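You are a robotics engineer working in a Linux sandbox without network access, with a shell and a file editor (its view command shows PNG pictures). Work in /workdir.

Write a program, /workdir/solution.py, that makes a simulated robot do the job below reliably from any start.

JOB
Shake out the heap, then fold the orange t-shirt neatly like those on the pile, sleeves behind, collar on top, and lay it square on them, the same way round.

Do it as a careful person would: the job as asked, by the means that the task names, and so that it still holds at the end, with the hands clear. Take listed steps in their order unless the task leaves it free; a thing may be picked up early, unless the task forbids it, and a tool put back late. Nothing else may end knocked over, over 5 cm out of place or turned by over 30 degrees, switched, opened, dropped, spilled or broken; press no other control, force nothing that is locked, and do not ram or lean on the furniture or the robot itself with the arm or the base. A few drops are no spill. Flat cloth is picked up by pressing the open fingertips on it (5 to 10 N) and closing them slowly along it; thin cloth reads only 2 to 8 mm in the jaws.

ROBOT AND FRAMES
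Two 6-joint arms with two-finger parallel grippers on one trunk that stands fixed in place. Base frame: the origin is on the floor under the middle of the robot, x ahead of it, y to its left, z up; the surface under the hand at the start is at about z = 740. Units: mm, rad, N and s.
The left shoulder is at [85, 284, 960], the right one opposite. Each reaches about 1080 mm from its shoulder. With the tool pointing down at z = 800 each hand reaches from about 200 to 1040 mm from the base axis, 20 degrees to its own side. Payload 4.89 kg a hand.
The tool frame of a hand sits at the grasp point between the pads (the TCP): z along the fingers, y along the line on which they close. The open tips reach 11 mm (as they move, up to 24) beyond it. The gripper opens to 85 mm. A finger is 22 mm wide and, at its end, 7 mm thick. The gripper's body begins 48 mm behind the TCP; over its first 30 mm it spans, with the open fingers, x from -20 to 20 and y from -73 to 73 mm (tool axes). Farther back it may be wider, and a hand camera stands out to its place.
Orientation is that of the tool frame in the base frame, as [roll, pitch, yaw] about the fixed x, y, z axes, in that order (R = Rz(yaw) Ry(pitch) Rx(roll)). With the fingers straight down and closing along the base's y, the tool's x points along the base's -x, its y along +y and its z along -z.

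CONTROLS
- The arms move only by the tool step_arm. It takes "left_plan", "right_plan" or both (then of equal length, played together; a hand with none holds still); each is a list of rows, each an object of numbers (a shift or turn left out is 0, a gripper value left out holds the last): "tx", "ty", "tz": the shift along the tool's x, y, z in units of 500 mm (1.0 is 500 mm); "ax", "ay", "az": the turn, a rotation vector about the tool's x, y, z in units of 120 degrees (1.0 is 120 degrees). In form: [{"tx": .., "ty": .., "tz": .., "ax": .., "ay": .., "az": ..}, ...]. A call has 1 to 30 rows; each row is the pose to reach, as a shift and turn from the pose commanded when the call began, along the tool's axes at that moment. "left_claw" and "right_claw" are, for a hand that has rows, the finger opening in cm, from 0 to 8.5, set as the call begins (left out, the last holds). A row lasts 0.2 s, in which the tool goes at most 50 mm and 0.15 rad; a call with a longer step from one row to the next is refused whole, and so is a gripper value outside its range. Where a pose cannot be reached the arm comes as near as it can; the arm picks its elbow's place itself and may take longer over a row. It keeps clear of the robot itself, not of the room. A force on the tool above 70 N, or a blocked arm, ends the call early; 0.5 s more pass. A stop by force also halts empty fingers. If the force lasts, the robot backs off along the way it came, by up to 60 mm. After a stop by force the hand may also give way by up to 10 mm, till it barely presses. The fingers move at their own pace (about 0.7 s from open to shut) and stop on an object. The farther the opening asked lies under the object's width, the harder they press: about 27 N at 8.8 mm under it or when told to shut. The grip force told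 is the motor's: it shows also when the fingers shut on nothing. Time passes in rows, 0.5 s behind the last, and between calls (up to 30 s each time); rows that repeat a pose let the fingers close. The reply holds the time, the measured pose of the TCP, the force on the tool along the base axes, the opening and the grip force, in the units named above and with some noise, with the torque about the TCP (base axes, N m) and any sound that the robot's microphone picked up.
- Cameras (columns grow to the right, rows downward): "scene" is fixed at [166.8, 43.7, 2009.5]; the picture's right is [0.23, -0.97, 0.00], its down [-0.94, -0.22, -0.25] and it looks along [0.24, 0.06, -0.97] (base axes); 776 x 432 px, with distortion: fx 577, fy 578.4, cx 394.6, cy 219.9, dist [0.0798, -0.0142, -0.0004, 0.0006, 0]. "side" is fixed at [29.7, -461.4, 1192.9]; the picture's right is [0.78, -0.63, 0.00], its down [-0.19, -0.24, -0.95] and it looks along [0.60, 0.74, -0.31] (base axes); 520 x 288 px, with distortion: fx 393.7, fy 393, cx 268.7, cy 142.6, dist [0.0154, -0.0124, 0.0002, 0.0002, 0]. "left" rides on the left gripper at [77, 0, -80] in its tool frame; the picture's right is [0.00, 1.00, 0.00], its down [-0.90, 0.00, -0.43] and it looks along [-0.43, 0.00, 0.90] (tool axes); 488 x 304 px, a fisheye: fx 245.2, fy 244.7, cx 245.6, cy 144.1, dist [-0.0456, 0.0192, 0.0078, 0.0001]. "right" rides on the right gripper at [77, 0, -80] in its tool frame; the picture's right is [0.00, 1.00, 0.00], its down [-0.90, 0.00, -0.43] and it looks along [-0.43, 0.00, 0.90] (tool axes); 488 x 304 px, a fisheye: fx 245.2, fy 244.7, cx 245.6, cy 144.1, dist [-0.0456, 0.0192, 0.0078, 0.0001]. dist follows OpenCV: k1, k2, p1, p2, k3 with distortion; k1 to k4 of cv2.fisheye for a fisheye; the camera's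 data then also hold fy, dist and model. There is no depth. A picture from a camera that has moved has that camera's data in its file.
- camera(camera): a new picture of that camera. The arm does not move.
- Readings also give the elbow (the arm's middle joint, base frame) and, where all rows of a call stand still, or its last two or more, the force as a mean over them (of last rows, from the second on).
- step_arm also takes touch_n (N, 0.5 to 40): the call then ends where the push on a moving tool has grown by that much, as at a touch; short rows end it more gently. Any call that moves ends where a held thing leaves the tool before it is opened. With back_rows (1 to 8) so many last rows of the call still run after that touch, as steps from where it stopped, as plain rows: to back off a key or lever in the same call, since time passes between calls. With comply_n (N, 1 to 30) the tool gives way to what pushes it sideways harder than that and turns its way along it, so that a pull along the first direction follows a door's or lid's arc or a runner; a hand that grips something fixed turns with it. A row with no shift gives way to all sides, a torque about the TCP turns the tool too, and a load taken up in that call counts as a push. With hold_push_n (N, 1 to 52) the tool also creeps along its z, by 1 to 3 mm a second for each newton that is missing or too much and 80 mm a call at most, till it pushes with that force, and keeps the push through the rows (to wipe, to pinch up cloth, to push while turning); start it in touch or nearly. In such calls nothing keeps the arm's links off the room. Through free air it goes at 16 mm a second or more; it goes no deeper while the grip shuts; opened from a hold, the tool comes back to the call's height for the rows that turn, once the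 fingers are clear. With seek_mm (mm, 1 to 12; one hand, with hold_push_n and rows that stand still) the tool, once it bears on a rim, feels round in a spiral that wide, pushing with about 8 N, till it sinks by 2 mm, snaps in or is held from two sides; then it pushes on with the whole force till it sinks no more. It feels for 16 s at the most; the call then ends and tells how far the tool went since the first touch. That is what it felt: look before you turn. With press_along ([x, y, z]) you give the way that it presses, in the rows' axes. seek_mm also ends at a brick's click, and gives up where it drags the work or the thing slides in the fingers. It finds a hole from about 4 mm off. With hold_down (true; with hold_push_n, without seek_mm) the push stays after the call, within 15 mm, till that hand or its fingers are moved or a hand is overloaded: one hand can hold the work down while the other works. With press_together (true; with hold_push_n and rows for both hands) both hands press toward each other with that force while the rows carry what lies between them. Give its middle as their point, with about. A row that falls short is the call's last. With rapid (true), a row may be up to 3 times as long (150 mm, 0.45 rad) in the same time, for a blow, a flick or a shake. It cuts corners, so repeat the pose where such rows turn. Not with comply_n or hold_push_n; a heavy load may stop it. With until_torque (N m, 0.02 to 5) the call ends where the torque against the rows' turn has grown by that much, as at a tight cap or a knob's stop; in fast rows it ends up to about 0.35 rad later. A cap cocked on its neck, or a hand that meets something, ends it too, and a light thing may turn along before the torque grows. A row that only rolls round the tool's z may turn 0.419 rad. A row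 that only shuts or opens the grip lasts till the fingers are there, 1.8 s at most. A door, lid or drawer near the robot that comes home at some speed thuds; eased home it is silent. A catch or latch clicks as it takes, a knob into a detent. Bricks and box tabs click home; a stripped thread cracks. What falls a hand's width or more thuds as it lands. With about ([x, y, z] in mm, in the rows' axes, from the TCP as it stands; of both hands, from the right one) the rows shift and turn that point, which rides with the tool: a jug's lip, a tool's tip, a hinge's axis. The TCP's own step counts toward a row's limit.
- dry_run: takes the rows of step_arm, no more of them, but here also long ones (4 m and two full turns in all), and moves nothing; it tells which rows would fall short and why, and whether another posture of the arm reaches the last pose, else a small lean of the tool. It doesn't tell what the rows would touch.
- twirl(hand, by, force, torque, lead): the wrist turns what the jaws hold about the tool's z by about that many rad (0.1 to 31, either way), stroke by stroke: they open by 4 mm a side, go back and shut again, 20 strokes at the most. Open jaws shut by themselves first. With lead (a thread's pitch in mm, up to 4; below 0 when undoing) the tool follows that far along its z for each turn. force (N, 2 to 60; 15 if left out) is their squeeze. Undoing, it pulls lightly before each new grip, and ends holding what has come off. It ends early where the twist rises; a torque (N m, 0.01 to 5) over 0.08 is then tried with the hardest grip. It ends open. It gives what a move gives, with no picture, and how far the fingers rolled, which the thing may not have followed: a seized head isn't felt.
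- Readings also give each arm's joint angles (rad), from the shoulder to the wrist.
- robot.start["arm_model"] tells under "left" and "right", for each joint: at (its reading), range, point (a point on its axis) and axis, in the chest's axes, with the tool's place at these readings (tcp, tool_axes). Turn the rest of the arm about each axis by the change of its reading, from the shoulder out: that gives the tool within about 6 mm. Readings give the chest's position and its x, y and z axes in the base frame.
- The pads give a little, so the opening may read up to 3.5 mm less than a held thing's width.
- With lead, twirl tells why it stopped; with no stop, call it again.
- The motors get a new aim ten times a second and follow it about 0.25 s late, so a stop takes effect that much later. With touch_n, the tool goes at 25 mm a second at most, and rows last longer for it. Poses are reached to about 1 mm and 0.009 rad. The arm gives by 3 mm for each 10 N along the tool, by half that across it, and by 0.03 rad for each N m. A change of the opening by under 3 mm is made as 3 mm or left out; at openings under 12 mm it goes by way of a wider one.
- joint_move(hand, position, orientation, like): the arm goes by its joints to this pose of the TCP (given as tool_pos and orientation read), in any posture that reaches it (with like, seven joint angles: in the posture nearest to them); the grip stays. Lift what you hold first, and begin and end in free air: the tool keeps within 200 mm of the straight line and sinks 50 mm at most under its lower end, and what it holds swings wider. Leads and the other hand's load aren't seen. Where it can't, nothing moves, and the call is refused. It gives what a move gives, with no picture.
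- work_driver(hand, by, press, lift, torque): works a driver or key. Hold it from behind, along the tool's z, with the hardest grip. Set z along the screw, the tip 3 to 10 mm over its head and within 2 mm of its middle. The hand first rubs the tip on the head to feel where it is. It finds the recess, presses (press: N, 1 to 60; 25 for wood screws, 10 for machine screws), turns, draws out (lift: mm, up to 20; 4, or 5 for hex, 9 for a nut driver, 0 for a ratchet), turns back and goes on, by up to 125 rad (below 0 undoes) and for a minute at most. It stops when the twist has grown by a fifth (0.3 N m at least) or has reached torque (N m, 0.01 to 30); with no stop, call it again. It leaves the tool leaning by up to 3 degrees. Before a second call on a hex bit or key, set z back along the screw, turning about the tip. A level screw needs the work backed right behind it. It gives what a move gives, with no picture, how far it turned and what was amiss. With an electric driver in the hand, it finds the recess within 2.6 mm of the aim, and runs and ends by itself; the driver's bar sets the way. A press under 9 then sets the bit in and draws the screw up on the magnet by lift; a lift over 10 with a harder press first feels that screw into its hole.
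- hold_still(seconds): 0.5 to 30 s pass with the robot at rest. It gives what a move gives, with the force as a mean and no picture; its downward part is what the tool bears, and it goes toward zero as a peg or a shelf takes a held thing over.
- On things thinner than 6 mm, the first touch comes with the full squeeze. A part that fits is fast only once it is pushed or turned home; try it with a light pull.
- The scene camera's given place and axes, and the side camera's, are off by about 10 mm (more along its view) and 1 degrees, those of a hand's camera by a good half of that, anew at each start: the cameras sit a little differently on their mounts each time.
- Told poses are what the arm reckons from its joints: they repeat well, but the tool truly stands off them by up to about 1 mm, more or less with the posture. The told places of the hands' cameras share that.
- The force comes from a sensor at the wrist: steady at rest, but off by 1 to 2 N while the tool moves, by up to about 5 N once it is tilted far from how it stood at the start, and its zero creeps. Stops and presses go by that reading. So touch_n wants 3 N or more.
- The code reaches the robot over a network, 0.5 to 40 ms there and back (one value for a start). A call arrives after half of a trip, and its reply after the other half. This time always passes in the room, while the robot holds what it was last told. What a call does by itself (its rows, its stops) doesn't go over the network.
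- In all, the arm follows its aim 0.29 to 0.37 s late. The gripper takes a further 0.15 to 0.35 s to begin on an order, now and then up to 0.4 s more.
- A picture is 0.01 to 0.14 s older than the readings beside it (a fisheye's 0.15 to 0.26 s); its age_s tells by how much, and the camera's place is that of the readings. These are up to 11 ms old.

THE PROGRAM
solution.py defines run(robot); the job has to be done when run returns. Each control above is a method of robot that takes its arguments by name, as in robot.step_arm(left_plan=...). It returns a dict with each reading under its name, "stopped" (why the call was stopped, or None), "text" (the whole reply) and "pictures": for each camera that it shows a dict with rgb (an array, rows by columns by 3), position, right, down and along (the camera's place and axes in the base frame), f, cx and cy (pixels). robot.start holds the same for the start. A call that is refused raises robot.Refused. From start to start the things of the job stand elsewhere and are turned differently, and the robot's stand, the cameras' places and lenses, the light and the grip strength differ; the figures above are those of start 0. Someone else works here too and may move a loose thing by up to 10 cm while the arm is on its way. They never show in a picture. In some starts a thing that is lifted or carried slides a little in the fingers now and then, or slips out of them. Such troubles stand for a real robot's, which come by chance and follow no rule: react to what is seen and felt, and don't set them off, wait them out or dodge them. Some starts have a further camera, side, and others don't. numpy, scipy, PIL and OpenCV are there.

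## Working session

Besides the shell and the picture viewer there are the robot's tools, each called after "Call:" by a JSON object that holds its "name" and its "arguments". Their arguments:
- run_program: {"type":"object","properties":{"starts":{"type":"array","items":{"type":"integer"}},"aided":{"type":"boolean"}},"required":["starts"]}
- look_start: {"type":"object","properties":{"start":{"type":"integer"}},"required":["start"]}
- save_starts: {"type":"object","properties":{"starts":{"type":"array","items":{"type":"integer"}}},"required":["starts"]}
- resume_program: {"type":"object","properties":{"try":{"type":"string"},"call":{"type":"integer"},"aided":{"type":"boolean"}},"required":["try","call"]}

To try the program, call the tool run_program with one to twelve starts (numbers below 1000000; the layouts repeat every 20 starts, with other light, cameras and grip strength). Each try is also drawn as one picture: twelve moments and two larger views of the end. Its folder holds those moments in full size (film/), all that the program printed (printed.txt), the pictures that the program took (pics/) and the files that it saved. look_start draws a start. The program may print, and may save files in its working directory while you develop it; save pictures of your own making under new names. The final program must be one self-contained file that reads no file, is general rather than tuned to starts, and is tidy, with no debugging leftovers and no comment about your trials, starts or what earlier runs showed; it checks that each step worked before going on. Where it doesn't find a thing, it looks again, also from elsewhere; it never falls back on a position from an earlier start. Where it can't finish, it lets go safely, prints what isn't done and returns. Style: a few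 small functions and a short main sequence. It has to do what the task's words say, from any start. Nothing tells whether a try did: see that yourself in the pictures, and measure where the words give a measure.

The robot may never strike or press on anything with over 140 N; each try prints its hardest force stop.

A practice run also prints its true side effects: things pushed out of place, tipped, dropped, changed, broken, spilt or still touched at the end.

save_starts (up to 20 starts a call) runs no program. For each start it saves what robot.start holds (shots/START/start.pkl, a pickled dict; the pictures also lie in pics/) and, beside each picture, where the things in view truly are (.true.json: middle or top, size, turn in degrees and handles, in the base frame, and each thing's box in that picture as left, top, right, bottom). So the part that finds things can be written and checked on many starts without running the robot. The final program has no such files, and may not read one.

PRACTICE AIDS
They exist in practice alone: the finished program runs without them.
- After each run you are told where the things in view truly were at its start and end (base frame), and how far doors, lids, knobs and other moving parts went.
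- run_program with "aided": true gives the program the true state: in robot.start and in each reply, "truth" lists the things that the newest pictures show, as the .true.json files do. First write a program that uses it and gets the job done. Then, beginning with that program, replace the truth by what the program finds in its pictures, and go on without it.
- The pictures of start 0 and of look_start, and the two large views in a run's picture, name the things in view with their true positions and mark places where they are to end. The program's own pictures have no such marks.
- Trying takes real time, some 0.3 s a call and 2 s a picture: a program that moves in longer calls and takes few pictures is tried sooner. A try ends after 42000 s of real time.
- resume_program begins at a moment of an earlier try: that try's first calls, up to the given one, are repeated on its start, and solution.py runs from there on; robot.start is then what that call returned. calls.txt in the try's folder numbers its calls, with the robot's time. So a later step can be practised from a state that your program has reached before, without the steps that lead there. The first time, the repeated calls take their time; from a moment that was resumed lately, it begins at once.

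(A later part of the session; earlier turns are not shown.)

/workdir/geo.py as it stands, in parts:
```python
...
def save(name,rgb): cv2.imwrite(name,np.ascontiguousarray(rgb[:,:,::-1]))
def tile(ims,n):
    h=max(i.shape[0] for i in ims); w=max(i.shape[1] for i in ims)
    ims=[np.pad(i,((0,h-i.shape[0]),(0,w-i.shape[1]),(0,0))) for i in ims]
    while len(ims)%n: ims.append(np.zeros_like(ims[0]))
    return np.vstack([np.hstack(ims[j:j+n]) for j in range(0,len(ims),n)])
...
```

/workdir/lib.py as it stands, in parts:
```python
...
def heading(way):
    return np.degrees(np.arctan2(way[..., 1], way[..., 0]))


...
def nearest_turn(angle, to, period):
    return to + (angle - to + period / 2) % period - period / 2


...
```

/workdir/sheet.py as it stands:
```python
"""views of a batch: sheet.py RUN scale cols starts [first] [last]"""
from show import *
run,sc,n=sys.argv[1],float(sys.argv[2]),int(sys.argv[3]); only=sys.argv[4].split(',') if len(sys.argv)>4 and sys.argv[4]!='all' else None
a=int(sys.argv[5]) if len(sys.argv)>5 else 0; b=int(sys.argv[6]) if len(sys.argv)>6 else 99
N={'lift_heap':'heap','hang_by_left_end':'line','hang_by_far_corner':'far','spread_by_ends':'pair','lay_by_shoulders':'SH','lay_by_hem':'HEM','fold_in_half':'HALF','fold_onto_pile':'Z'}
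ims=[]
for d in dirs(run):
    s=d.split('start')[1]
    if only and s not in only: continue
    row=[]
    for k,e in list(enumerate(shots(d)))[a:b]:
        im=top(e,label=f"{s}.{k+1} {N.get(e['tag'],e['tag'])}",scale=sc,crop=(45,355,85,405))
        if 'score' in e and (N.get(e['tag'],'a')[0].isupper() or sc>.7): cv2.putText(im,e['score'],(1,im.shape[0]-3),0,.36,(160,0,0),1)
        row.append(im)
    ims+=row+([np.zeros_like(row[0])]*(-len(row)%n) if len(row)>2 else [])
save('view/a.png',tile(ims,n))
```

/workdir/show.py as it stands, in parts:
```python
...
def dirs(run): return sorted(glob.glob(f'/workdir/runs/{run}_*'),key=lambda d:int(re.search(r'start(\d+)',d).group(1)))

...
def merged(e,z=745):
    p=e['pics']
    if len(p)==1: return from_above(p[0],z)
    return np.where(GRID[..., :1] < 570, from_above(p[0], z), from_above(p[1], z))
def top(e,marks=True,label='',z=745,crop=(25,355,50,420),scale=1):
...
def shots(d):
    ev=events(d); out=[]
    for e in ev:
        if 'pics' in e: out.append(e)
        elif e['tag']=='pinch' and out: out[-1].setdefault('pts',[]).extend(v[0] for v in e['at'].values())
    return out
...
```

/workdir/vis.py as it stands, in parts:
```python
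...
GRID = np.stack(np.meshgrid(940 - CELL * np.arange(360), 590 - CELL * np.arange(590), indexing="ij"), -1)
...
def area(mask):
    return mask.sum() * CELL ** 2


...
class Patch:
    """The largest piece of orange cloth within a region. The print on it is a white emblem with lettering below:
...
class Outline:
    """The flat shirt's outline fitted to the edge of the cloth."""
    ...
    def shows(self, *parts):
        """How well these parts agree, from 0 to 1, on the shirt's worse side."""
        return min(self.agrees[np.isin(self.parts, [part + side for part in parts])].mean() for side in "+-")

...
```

```bash
cd /workdir && cat show.py | head -60; python sheet.py 026 0.55 8 1,5,16 && grep -h VIEW runs/026*start1/log.txt runs/026*start5/log.txt runs/026*start16/log.txt | cut -c1-170
```

```text
import sys, pickle, glob, re
from geo import *
def events(d):
    out=[]
    with open(d+'/ev.pkl','rb') as f:
        while True:
            try: out.append(pickle.load(f))
            except EOFError: return out
def dirs(run): return sorted(glob.glob(f'/workdir/runs/{run}_*'),key=lambda d:int(re.search(r'start(\d+)',d).group(1)))

exec(open('/workdir/lib.py').read()+open('/workdir/vis.py').read())
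def merged(e,z=745):
    p=e['pics']
    if len(p)==1: return from_above(p[0],z)
    return np.where(GRID[..., :1] < 570, from_above(p[0], z), from_above(p[1], z))
def top(e,marks=True,label='',z=745,crop=(25,355,50,420),scale=1):
    im=merged(e,z).clip(0,255).astype(np.uint8)
    if scale!=1: im=cv2.resize(im,None,fx=scale,fy=scale,interpolation=cv2.INTER_CUBIC if scale>1 else cv2.INTER_AREA)
    t=e.get('truth')
    px=lambda p:tuple(int(round((v+.5)*scale-.5)) for v in cell(p[:2])[::-1])
    if t and marks:
        for p,c in zip(t['own_corners']+[t['neck']],[(255,0,0),(255,0,0),(0,0,255),(0,0,255),(0,200,0)]):
            cv2.circle(im,px(p),3,c,1)
    for p in e.get('pts',[]): cv2.drawMarker(im,px(p),(0,0,0),cv2.MARKER_CROSS,9)
    c=[int(v*scale) for v in crop]
    im=im[c[0]:c[1],c[2]:c[3]].copy()
    cv2.putText(im,label,(4,14),0,.45,(200,0,200),1)
    return im
def shots(d):
    ev=events(d); out=[]
    for e in ev:
        if 'pics' in e: out.append(e)
        elif e['tag']=='pinch' and out: out[-1].setdefault('pts',[]).extend(v[0] for v in e['at'].values())
    return out
if __name__=='__main__':
    run=sys.argv[1]; sc=float(sys.argv[2]) if len(sys.argv)>2 else .6; first=int(sys.argv[3]) if len(sys.argv)>3 else 0
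    only=sys.argv[4].split(',') if len(sys.argv)>4 else None
    rows=[[top(e,label=d.split('start')[1]+' '+e['tag'],scale=sc) for e in shots(d)[first:]] for d in dirs(run) if not only or d.split('start')[1] in only]
    n=max(map(len,rows)); blank=np.zeros_like(next(r for r in rows if r)[0])
    save('/workdir/view/a.png',tile([im for r in rows for im in r+[blank]*(n-len(r))],n))
VIEW 1 t21 lift_heap c0 s0 l0 d0 h0 A32 P0.0 L209 turn-155 
VIEW 2 t45 hang_by_left_end c0 s0 l0 d0 h0 A35 P0.0 L233 turn-2 
VIEW 3 t70 hang_by_left_end c10 s70 l0 d0 h0 A56 P0.0 L351 turn-42 
VIEW 4 t93 hang_by_left_end c71 s7 l0 d0 h0 A65 P0.0 L406 turn126 
VIEW 5 t118 lift_heap c0 s0 l0 d0 h0 A46 P0.0 L204 turn109 
VIEW 6 t140 hang_by_left_end c10 s31 l0 d0 h0 A47 P0.0 L316 turn-5 
VIEW 7 t168 hang_by_left_end c0 s51 l0 d0 h0 A59 P0.0 L443 turn162 
VIEW 8 t197 spread_by_ends c0 s0 l0 d0 h0 A72 P0.0 L460 turn113 
VIEW 9 t225 hang_by_far_corner c0 s0 l0 d0 h0 A84 P0.0 L492 turn23 
VIEW 10 t254 spread_by_ends c52 s2 l0 d0 h0 A63 P0.0 L494 turn-44 
VIEW 11 t280 hang_by_far_corner c0 s38 l28 d0 h0 A76 P0.0 L536 turn-169 
VIEW 12 t308 spread_by_ends c0 s0 l26 d0 h0 A67 P0.0 L485 turn149 
VIEW 13 t334 hang_by_far_corner c0 s0 l0 d0 h0 A64 P0.0 L506 turn-110 
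VIEW 14 t363 hang_by_left_end c55 s14 l6 d0 h0 A62 P0.0 L437 turn-57 
VIEW 15 t386 spread_by_ends c0 s0 l0 d0 h0 A62 P0.1 L479 turn113 
VIEW 16 t418 hang_by_far_corner c18 s18 l0 d0 h0 A79 P5.4 L506 turn-10 (0, [33, 35, 33], [155, 148, 78], [0, 0], [377, 166])
VIEW 17 t445 spread_by_ends c0 s34 l0 d0 h0 A74 P0.0 L463 turn-48 
VIEW 18 t474 lay_by_shoulders c76 s74 l43 d0 h0 A118 P0.0 L506 turn138 
VIEW 19 t514 lay_by_hem c6 s28 l0 d53 h70 A126 P7.2 L451 turn93 (-14, [0, 136, 118], [0, 173, 185], [82, 240], [112, 343])
VIEW 20 t546 lay_by_shoulders c50 s61 l0 d0 h36 A130 P4.9 L476 turn-2 
VIEW 21 t571 lay_by_shoulders c61 s44 l0 d0 h37 A129 P4.9 L472 turn0 
VIEW 22 t606 lay_by_hem c5 s30 l4 d91 h96 A150 P7.3 L499 turn-3 (-1, [328, 332, 336], [109, 103, 86], [162, 173], [187, 208])
VIEW 1 t24 lift_heap c0 s0 l0 d0 h0 A29 P0.0 L207 turn8 
VIEW 2 t51 hang_by_left_end c24 s0 l0 d0 h0 A44 P1.0 L344 turn176 
VIEW 3 t76 hang_by_left_end c48 s72 l12 d0 h0 A50 P0.0 L391 turn-44 
VIEW 4 t102 spread_by_ends c0 s0 l0 d0 h0 A57 P0.0 L488 turn-2 
VIEW 5 t132 lay_by_shoulders c79 s89 l24 d0 h0 A118 P0.0 L523 turn-137 
VIEW 6 t173 lay_by_hem c0 s0 l0 d66 h61 A131 P6.8 L433 turn85 (-9, [0, 145, 167], [0, 168, 162], [71, 348], [89, 348])
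VIEW 7 t207 lay_by_shoulders c68 s44 l14 d60 h63 A153 P7.5 L482 turn4 (3, [346, 342, 341], [100, 130, 119], [155, 164], [196, 221])
VIEW 8 t237 fold_in_half c93 s28 l0 d92 h90 A139 P7.8 L485 turn3 (1, [353, 348, 346], [64, 117, 111], [149, 169], [149, 169])
VIEW 9 t264 hang_by_far_corner c58 s19 l7 d0 h0 A87 P8.3 L373 turn-8 (-1, [106, 106, 105], [139, 141, 134], [171, 176], [172, 222])
VIEW 10 t294 spread_by_ends c0 s0 l0 d0 h0 A57 P4.8 L466 turn-36 (-9, [23, 52, 0], [146, 107, 0], [0, 0], [252, 116])
VIEW 11 t324 hang_by_far_corner c0 s0 l0 d0 h4 A97 P1.5 L504 turn91 
VIEW 12 t352 spread_by_ends c38 s19 l0 d0 h0 A58 P0.0 L496 turn165 
VIEW 13 t386 hang_by_far_corner c0 s0 l0 d0 h0 A74 P0.0 L534 turn-142 
VIEW 14 t410 spread_by_ends c42 s51 l22 d0 h0 A63 P0.0 L476 turn-32 
VIEW 15 t437 hang_by_far_corner c0 s0 l0 d0 h0 A98 P0.0 L502 turn-92 
VIEW 16 t468 spread_by_ends c52 s34 l24 d0 h0 A73 P0.0 L471 turn137 
VIEW 17 t500 hang_by_far_corner c0 s0 l0 d0 h0 A96 P0.0 L487 turn92 
VIEW 18 t523 spread_by_ends c0 s0 l0 d0 h0 A62 P0.0 L499 turn-3 
VIEW 19 t553 hang_by_far_corner c51 s26 l7 d0 h0 A66 P0.0 L522 turn5 
VIEW 20 t580 spread_by_ends c0 s0 l0 d0 h0 A82 P6.9 L483 turn20 (-34, [174, 126, 138], [53, 56, 33], [159, 368], [159, 368])
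VIEW 21 t613 lay_by_shoulders c64 s64 l13 d0 h0 A99 P6.2 L513 turn43 (-1, [83, 83, 87], [81, 156, 190], [185, 12], [185, 317])
VIEW 22 t644 lay_by_hem c54 s68 l0 d71 h63 A142 P7.4 L510 turn-4 (-7, [329, 335, 337], [97, 114, 120], [133, 176], [190, 176])
VIEW 1 t22 lift_heap c0 s0 l0 d0 h0 A29 P0.0 L205 turn-119 
VIEW 2 t46 hang_by_left_end c0 s20 l0 d0 h0 A47 P0.0 L303 turn155 
VIEW 3 t67 spread_by_ends c46 s22 l0 d0 h0 A73 P1.4 L464 turn156 
VIEW 4 t95 hang_by_far_corner c45 s1 l0 d0 h0 A77 P4.1 L483 turn-162 
VIEW 5 t118 hang_by_left_end c67 s22 l13 d0 h0 A61 P0.0 L426 turn145 
VIEW 6 t144 spread_by_ends c0 s3 l52 d0 h0 A54 P0.0 L455 turn-42 
VIEW 7 t178 lay_by_shoulders c89 s49 l0 d0 h0 A76 P3.7 L508 turn-49 
VIEW 8 t211 lay_by_hem c47 s50 l0 d59 h45 A137 P6.6 L492 turn7 (10, [337, 330, 320], [95, 110, 95], [162, 160], [162, 198])
VIEW 9 t242 lay_by_shoulders c93 s91 l11 d60 h67 A161 P7.8 L512 turn0 (-1, [349, 350, 341], [118, 125, 114], [183, 168], [246, 186])
VIEW 10 t279 fold_in_half c75 s50 l0 d87 h94 A145 P8.0 L501 turn-0 (-2, [356, 353, 350], [110, 116, 116], [158, 171], [158, 171])
VIEW 11 t301 lay_by_shoulders c67 s28 l0 d0 h0 A87 P8.0 L376 turn-2 (-1, [109, 112, 108], [134, 131, 127], [164, 181], [174, 222])
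VIEW 12 t334 hang_by_far_corner c27 s20 l0 d0 h0 A91 P0.0 L364 turn154 
VIEW 13 t362 spread_by_ends c42 s35 l22 d0 h0 A77 P0.0 L463 turn141 
VIEW 14 t394 hang_by_far_corner c0 s0 l0 d0 h0 A75 P1.1 L489 turn105 
VIEW 15 t425 spread_by_ends c65 s81 l2 d0 h0 A66 P0.0 L476 turn-47 
VIEW 16 t456 hang_by_far_corner c1 s32 l19 d0 h0 A80 P2.6 L510 turn3 
VIEW 17 t485 hang_by_left_end c8 s52 l0 d0 h0 A67 P0.0 L449 turn-51 
VIEW 18 t515 spread_by_ends c73 s0 l0 d0 h0 A73 P2.1 L452 turn-19 
VIEW 19 t548 hang_by_far_corner c75 s54 l25 d0 h0 A74 P0.0 L519 turn176 
VIEW 20 t576 spread_by_ends c45 s12 l0 d0 h0 A83 P0.0 L483 turn119 
VIEW 21 t607 lay_by_shoulders c86 s90 l40 d0 h0 A119 P7.8 L531 turn41 (-1, [134, 134, 140], [79, 149, 185], [180, 295], [180, 295])
VIEW 22 t636 fold_in_half c86 s69 l0 d87 h91 A147 P7.8 L488 turn1 (2, [350, 350, 353], [110, 121, 108], [181, 166], [191, 166])
```

View /workdir/view/a.png

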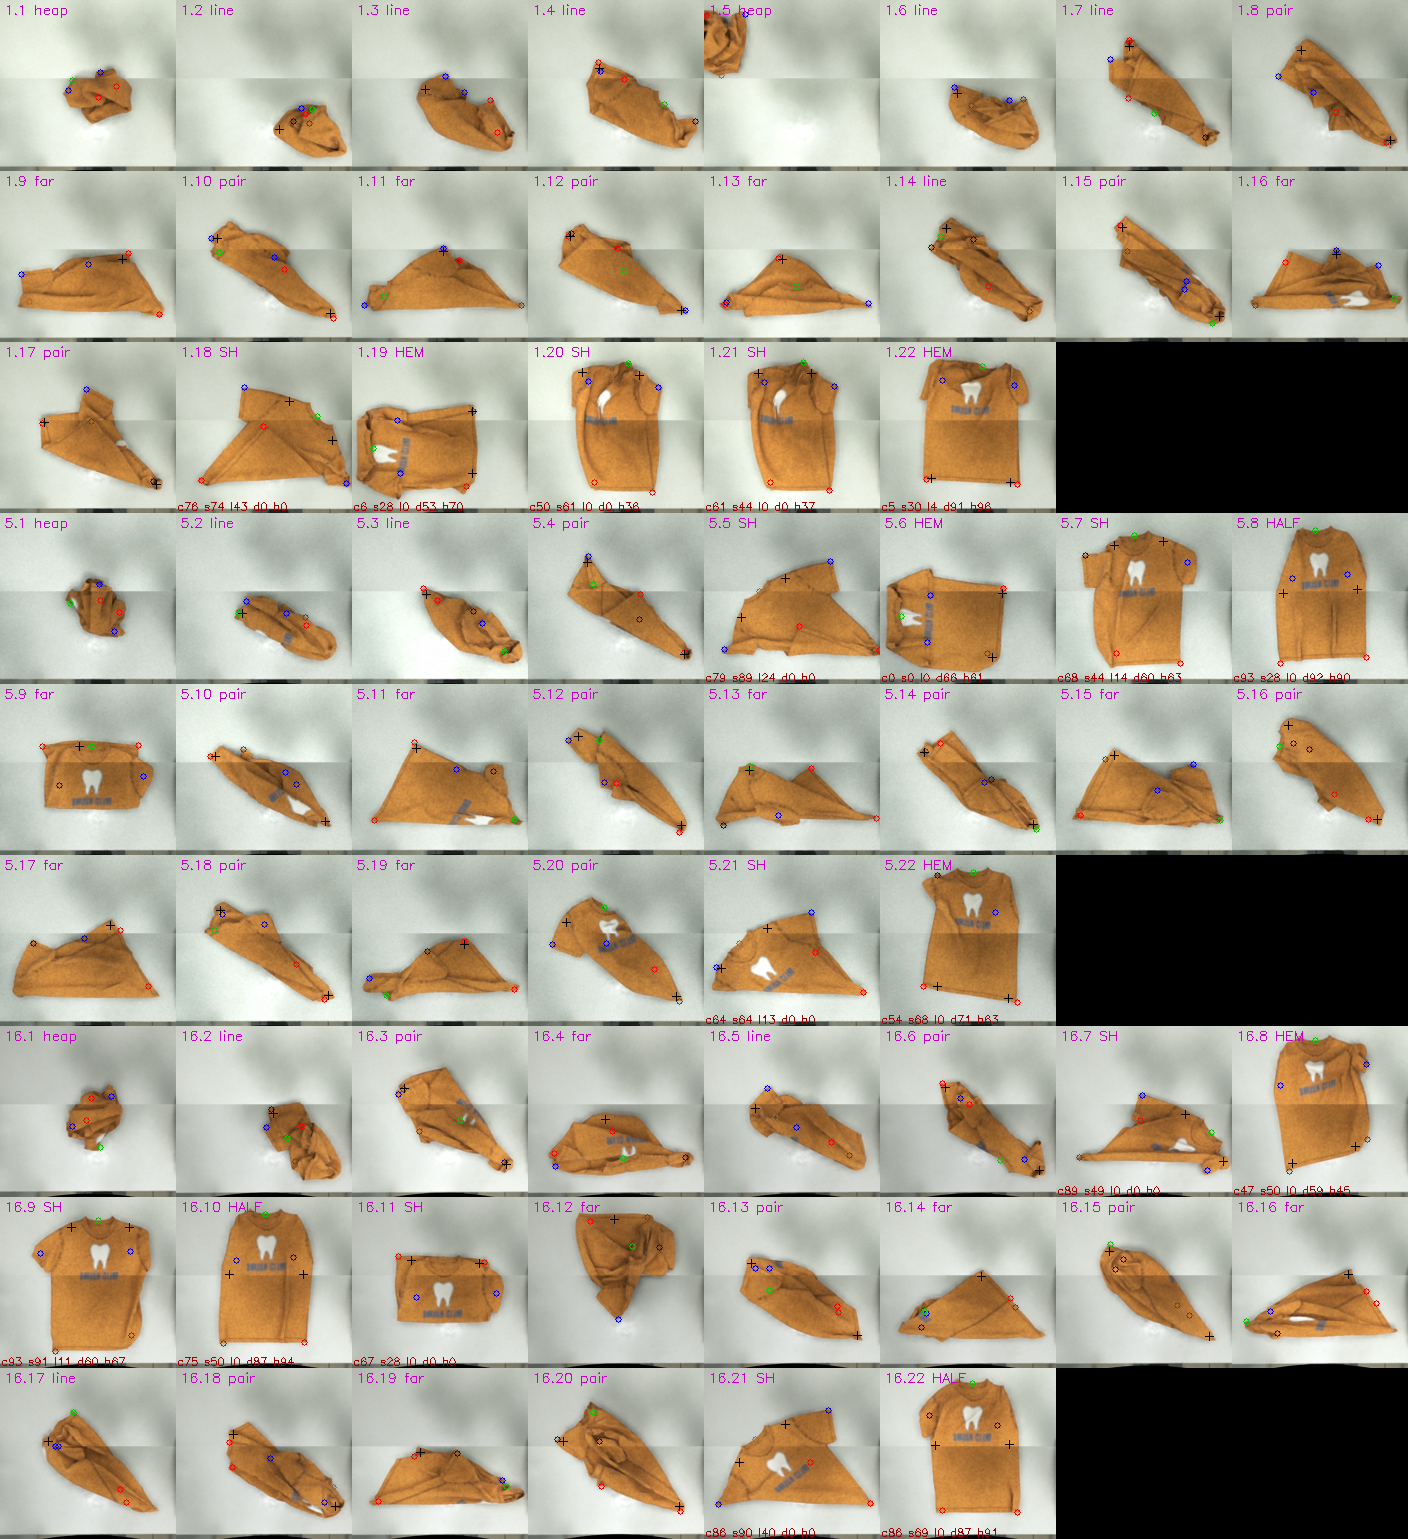

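```bash
cd /workdir && cat t_fit3.py; ls runs | awk -F_ '{print $1}' | uniq -c | tr '\n' ' '; cat > t_tags.py <<'EOF'
from show import *
from collections import Counter
for run in ['015','016','017','018','019','020','021','022','023','024','025','026']:
    c=Counter()
    for d in dirs(run):
        try:
            for e in shots(d): c[e['tag'],len(e['pics']),e.get('truth') is not None]+=1
        except Exception as x: pass
    print(run,dict(c))
EOF
python t_tags.py
```

```text
"""refit all stored views; lists scores against truth"""
import sys,time
from show import *
rows=[]
for run in sys.argv[1:]:
    for d in dirs(run):
        for k,e in enumerate(shots(d)):
            if not e.get('truth'): continue
            p=Patch(merged(e),GRID[...,1]>-215)
            if area(p.mask)<66000 or e['tag']=='fold_onto_pile': continue
            t0=time.process_time(); o=Outline(p); dt=time.process_time()-t0; t=e['truth']
            f=lambda *k:'%2d/%2d'%tuple(np.array(o.shows(*k))*100)
            H=np.array(t['own_corners'])[:2,:2]; P=np.array([o.place(172,481),o.place(-172,481)])
            eh=min(np.linalg.norm(H-P,axis=1).max(),np.linalg.norm(H-P[::-1],axis=1).max())
            en=np.linalg.norm(o.place(0,13)-t['neck'][:2])
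            ends=p.covers(np.array([o.place(200,470),o.place(-200,470)]))
            sl=[max(p.extent(o.place(0,v),s*unit(o.map[0])) for v in (80,110,140)) for s in (1,-1)]
            print(f"{d[-14:].split('/')[-1][:3]}.{d.split('start')[1]:>2}.{k+1:<2} {e['tag'][:13]:13} A{area(p.mask)/1000:3.0f} w{p.areas[0]:4.0f} t{p.areas[1]:4.0f} c{f('collar')} s{f('shoulder')} d{f('side')} h{f('hem')} e{ends.sum()} sl{sl[0]},{sl[1]} |neck{en:4.0f} hem{eh:4.0f}")
      1 002       4 003      12 004       4 005       6 006       1 007       1 008       1 009       1 010       1 011       1 012       1 013       1 014       1 015       1 016       1 017       1 018       1 019       1 020       1 021       1 022      12 023       1 024       1 025      12 026 015 {('hem', 2, True): 1, ('tuck1', 2, True): 1, ('tuck2', 2, True): 1}
016 {('hem', 2, True): 1, ('tuck1', 2, True): 1, ('tuck2', 2, True): 1, ('half', 2, True): 1}
017 {('strip', 2, True): 1, ('after', 2, True): 1}
018 {('tuck2', 2, True): 1, ('half', 2, True): 1}
019 {('half', 2, True): 1}
020 {('hem', 2, True): 1, ('half', 2, True): 1}
021 {('hem', 2, True): 1, ('half', 2, True): 1}
022 {}
023 {('hang_by_left_end', 2, True): 58, ('spread_by_ends', 2, True): 25, ('hang_by_far_corner', 2, True): 15, ('lay_by_shoulders', 2, True): 17, ('lay_by_hem', 2, True): 6, ('fold_in_half', 2, True): 8, ('fold_onto_pile', 2, True): 7}
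024 {('fold_onto_pile', 2, True): 1, ('lift_heap', 2, True): 1, ('hang_by_left_end', 2, True): 1}
025 {('fold_onto_pile', 2, True): 1}
026 {('lift_heap', 2, True): 15, ('hang_by_left_end', 2, True): 42, ('spread_by_ends', 2, True): 37, ('lay_by_shoulders', 2, True): 27, ('hang_by_far_corner', 2, True): 25, ('lay_by_hem', 2, True): 19, ('fold_in_half', 2, True): 11, ('fold_onto_pile', 2, True): 7}
```

```bash
cd /workdir && cat > t_pairs.py <<'EOF'
"""all views that follow a pair (or anything) and were not recognised"""
from show import *
N={'lift_heap':'heap','hang_by_left_end':'line','hang_by_far_corner':'far','spread_by_ends':'pair','lay_by_shoulders':'SH','lay_by_hem':'HEM','fold_in_half':'HALF','fold_onto_pile':'Z'}
ims=[];ok=[]
for run in sys.argv[1:]:
    for d in dirs(run):
        S=shots(d); s=d.split('start')[1]
        for k,e in enumerate(S):
            if k and S[k-1]['tag']=='spread_by_ends':
                im=top(e,label=f"{run[1:]}.{s}.{k+1} {N[e['tag']]}",scale=.55,crop=(95,355,85,405))
                (ims if e['tag'] not in('lay_by_shoulders','lay_by_hem') else ok).append(im)
print(len(ims),len(ok))
ims+=[np.zeros_like(ims[0])]*(-len(ims)%8)
save('view/a.png',tile(ims+ok+[np.zeros_like(ims[0])]*(-len(ok)%8),8))
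EOF
python t_pairs.py 023 026
```

```text
27 31
```

View /workdir/view/a.png

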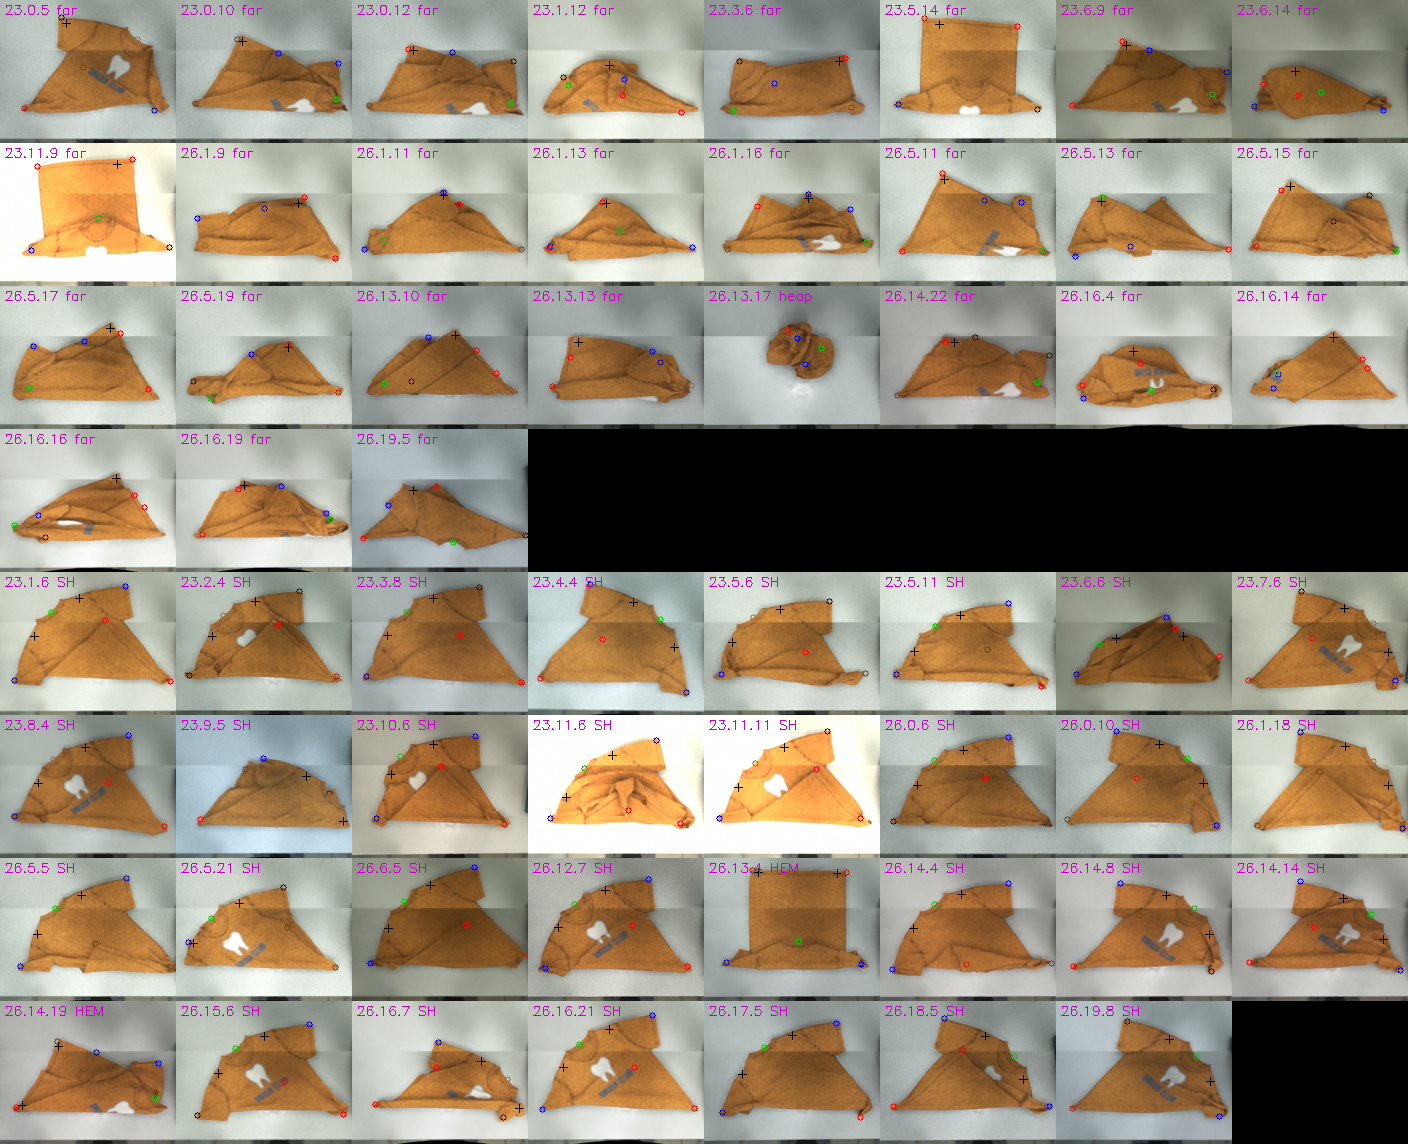

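```bash
cd /workdir && python sheet.py 026 0.55 8 13,14,0 && grep -h "VIEW\|SETB" runs/026*start13/log.txt runs/026*start14/log.txt runs/026*start0/log.txt | cut -c1-170
```

```text
VIEW 1 t24 lift_heap c0 s0 l0 d0 h0 A29 P0.0 L207 turn123 
VIEW 2 t50 hang_by_left_end c27 s0 l0 d0 h0 A45 P0.0 L320 turn-30 
VIEW 3 t74 spread_by_ends c0 s0 l25 d0 h0 A68 P0.3 L469 turn-51 
VIEW 4 t103 lay_by_hem c0 s0 l24 d93 h95 A132 P0.0 L522 turn-1 
VIEW 5 t139 lay_by_hem c33 s62 l26 d90 h87 A151 P0.0 L478 turn-179 
VIEW 6 t177 lay_by_shoulders c72 s83 l1 d64 h55 A135 P0.0 L449 turn92 
VIEW 7 t210 hang_by_far_corner c42 s59 l0 d34 h40 A125 P6.9 L439 turn-0 (1, [327, 344, 322], [95, 108, 99], [144, 152], [177, 156])
VIEW 8 t234 hang_by_left_end c49 s23 l0 d0 h0 A52 P0.0 L443 turn126 
VIEW 9 t264 spread_by_ends c0 s1 l41 d0 h0 A70 P0.0 L474 turn145 
VIEW 10 t295 hang_by_far_corner c11 s25 l0 d0 h0 A77 P0.0 L505 turn-160 
VIEW 11 t326 hang_by_left_end c47 s60 l22 d0 h0 A65 P0.0 L442 turn134 
VIEW 12 t348 spread_by_ends c0 s0 l0 d0 h0 A52 P2.7 L447 turn-62 
VIEW 13 t381 hang_by_far_corner c0 s0 l0 d0 h0 A86 P0.0 L469 turn144 
VIEW 14 t410 hang_by_left_end c11 s1 l35 d0 h0 A65 P0.0 L449 turn-37 
VIEW 15 t433 hang_by_left_end c52 s34 l7 d0 h0 A70 P0.0 L411 turn120 
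VIEW 16 t462 spread_by_ends c5 s57 l0 d0 h0 A74 P0.0 L469 turn149 
SETBACK stopped in row 4 (left hand): the held thing left the tool; the commanded pose is now the measured one
VIEW 17 t493 lift_heap c0 s0 l0 d0 h0 A34 P0.0 L204 turn-34 
VIEW 18 t520 hang_by_left_end c64 s24 l0 d0 h0 A50 P1.1 L319 turn-47 
VIEW 19 t544 hang_by_left_end c6 s70 l2 d0 h0 A66 P0.0 L399 turn-33 
VIEW 20 t571 hang_by_left_end c0 s19 l0 d0 h0 A62 P0.0 L420 turn-54 
VIEW 21 t600 hang_by_left_end c55 s72 l18 d0 h0 A61 P2.6 L399 turn-32 
VIEW 22 t627 spread_by_ends c1 s0 l0 d0 h0 A55 P0.4 L438 turn-53 
VIEW 1 t25 lift_heap c0 s0 l0 d0 h0 A31 P0.0 L203 turn-144 
VIEW 2 t52 hang_by_left_end c0 s29 l0 d0 h0 A46 P0.0 L314 turn166 
VIEW 3 t79 spread_by_ends c0 s9 l0 d0 h0 A62 P0.0 L495 turn159 
VIEW 4 t112 lay_by_shoulders c94 s95 l61 d0 h0 A116 P0.0 L529 turn-144 
VIEW 5 t150 lay_by_shoulders c50 s30 l0 d11 h0 A128 P4.4 L451 turn160 
VIEW 6 t190 hang_by_far_corner c49 s12 l0 d0 h0 A108 P3.1 L412 turn33 
VIEW 7 t218 spread_by_ends c3 s3 l41 d0 h0 A65 P0.6 L473 turn154 
VIEW 8 t248 lay_by_shoulders c90 s94 l24 d0 h0 A104 P7.7 L501 turn-41 (5, [109, 113, 117], [187, 155, 71], [327, 169], [327, 169])
VIEW 9 t281 fold_in_half c85 s62 l0 d80 h95 A146 P7.6 L500 turn1 (-2, [357, 349, 341], [99, 112, 117], [157, 166], [157, 190])
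VIEW 10 t309 hang_by_far_corner c54 s27 l0 d0 h0 A85 P7.9 L374 turn-6 (-1, [107, 104, 102], [136, 137, 133], [163, 174], [178, 210])
VIEW 11 t332 lift_heap c8 s0 l0 d0 h0 A42 P1.3 L271 turn-26 
VIEW 12 t356 hang_by_left_end c39 s47 l0 d0 h0 A45 P0.0 L346 turn119 
VIEW 13 t385 spread_by_ends c0 s20 l30 d0 h0 A62 P0.0 L475 turn-44 
VIEW 14 t415 lay_by_shoulders c87 s83 l9 d0 h0 A99 P6.2 L506 turn-46 
VIEW 15 t446 lay_by_hem c51 s63 l0 d75 h49 A136 P7.5 L491 turn4 (4, [354, 352, 334], [101, 100, 92], [173, 157], [173, 159])
VIEW 16 t478 lay_by_hem c29 s71 l8 d69 h74 A141 P7.5 L490 turn-2 (-4, [348, 343, 327], [106, 124, 103], [168, 130], [225, 163])
VIEW 17 t511 hang_by_far_corner c18 s78 l13 d8 h42 A145 P7.1 L486 turn-1 (-4, [345, 341, 286], [117, 141, 116], [206, 151], [251, 163])
VIEW 18 t539 spread_by_ends c0 s0 l31 d0 h0 A58 P1.9 L472 turn-33 
VIEW 19 t572 lay_by_hem c0 s0 l0 d1 h74 A93 P0.0 L517 turn59 
VIEW 20 t605 hang_by_far_corner c8 s0 l0 d6 h69 A133 P7.2 L470 turn6 (6, [306, 309, 311], [68, 103, 114], [163, 180], [163, 223])
VIEW 21 t628 spread_by_ends c0 s0 l0 d0 h0 A54 P5.4 L481 turn-31 (-14, [39, 54, 0], [106, 61, 0], [0, 0], [332, 122])
VIEW 22 t659 hang_by_far_corner c0 s0 l0 d8 h46 A85 P0.0 L521 turn54 
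VIEW 1 t22 lift_heap c0 s0 l0 d0 h0 A31 P0.0 L201 turn-148 
VIEW 2 t44 hang_by_left_end c65 s25 l0 d0 h0 A46 P0.0 L309 turn-46 
VIEW 3 t68 hang_by_left_end c0 s0 l0 d0 h0 A54 P0.0 L333 turn13 
VIEW 4 t91 hang_by_left_end c0 s77 l0 d0 h0 A57 P0.0 L355 turn-46 
VIEW 5 t119 spread_by_ends c25 s51 l0 d0 h0 A66 P0.0 L493 turn163 
VIEW 6 t149 lay_by_shoulders c66 s90 l40 d0 h0 A117 P0.0 L536 turn-142 
VIEW 7 t188 hang_by_far_corner c14 s27 l0 d65 h33 A125 P7.7 L449 turn88 (-5, [0, 163, 163], [0, 157, 142], [90, 326], [106, 326])
VIEW 8 t212 hang_by_left_end c30 s0 l0 d0 h0 A50 P5.0 L365 turn12 (-9, [49, 61, 86], [92, 114, 50], [0, 0], [197, 178])
VIEW 9 t240 spread_by_ends c0 s50 l0 d0 h0 A55 P0.0 L469 turn-53 
VIEW 10 t272 lay_by_shoulders c86 s88 l70 d0 h0 A120 P0.0 L513 turn138 
VIEW 11 t314 lay_by_hem c0 s0 l0 d71 h57 A134 P6.9 L451 turn85 (-8, [0, 143, 142], [0, 193, 176], [80, 337], [92, 338])
VIEW 12 t345 lay_by_shoulders c46 s62 l0 d54 h75 A139 P8.0 L476 turn-0 (2, [339, 344, 348], [113, 139, 122], [140, 139], [181, 145])
VIEW 13 t377 lay_by_hem c86 s81 l0 d45 h77 A148 P8.3 L487 turn-1 (4, [336, 350, 352], [116, 129, 112], [157, 149], [161, 185])
VIEW 14 t408 lay_by_shoulders c62 s60 l0 d55 h74 A142 P8.6 L483 turn-1 (0, [343, 348, 352], [100, 129, 119], [144, 157], [169, 162])
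VIEW 15 t439 fold_in_half c56 s30 l0 d54 h85 A138 P8.0 L479 turn-2 (2, [339, 350, 353], [71, 127, 113], [151, 151], [151, 153])
VIEW 16 t468 fold_onto_pile c58 s38 l0 d0 h0 A80 P7.9 L362 turn0 (-1, [113, 108, 107], [116, 123, 118], [158, 165], [201, 192])
```

View /workdir/view/a.png

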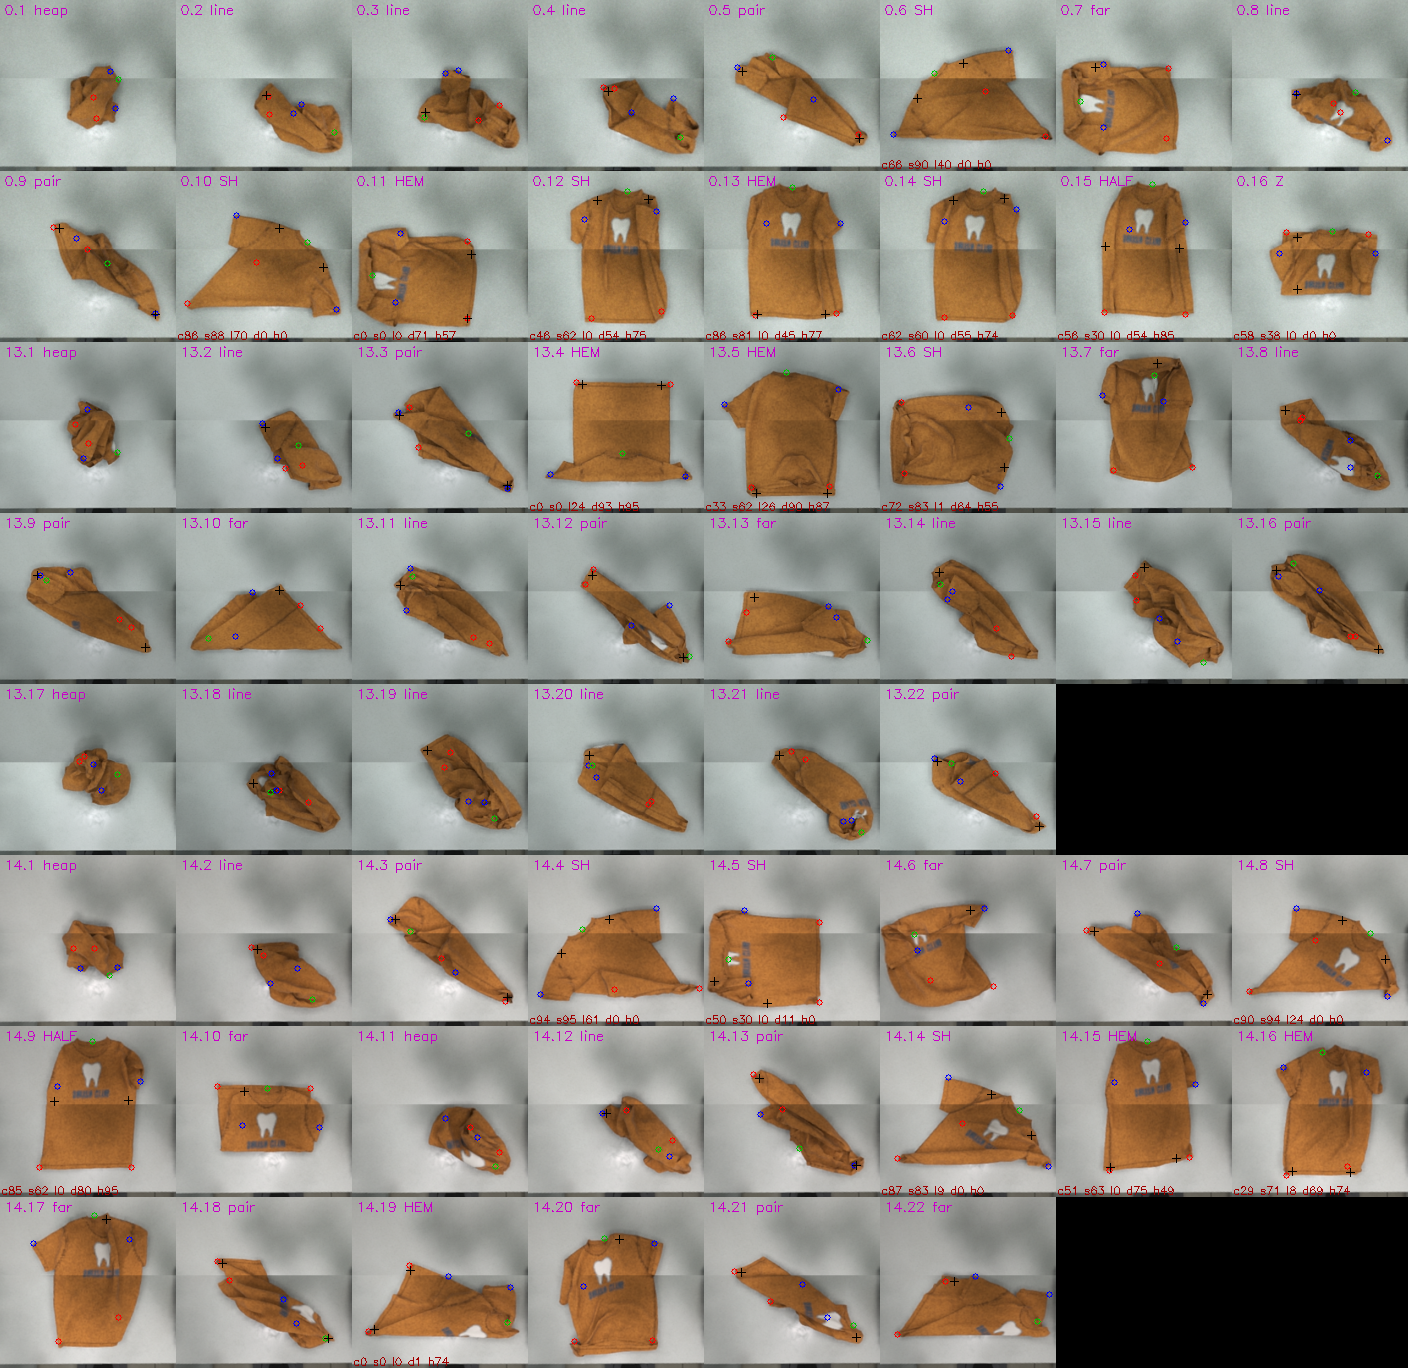

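```bash
cd /workdir && cat > t_lays.py <<'EOF'
"""all views after a lay"""
from show import *
N={'lift_heap':'heap','hang_by_left_end':'line','hang_by_far_corner':'far','spread_by_ends':'pair','lay_by_shoulders':'SH','lay_by_hem':'HEM','fold_in_half':'HALF','fold_onto_pile':'Z'}
G={'SH':[],'HEM':[]}
for run in sys.argv[1:]:
    for d in dirs(run):
        S=shots(d); s=d.split('start')[1]
        for k,e in enumerate(S):
            if k and S[k-1]['tag'] in('lay_by_shoulders','lay_by_hem'):
                p=Patch(merged(e),GRID[...,1]>-215); o=Outline(p)
                if abs(nearest_turn(heading(o.map[0])-90,0,180))>45: continue
                f=lambda *k:'%d'%(o.shows(*k)*100)
                im=top(e,label=f"{run[1:]}.{s}.{k+1} {N[S[k-2]['tag']]}>{N[S[k-1]['tag']]}>{N[e['tag']]}",scale=.55,crop=(45,355,85,405))
                cv2.putText(im,f"c{f('collar')} s{f('shoulder')} d{f('side')} h{f('hem')} A{area(p.mask)/1000:.0f}",(1,im.shape[0]-3),0,.36,(160,0,0),1)
                G[N[S[k-1]['tag']]].append(im)
ims=[]
for g in G.values(): ims+=g+[np.zeros_like(g[0])]*(-len(g)%8)
print({k:len(v) for k,v in G.items()})
save('view/a.png',tile(ims,8))
EOF
python t_lays.py 023 026
```

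```text
{'SH': 31, 'HEM': 22}
```

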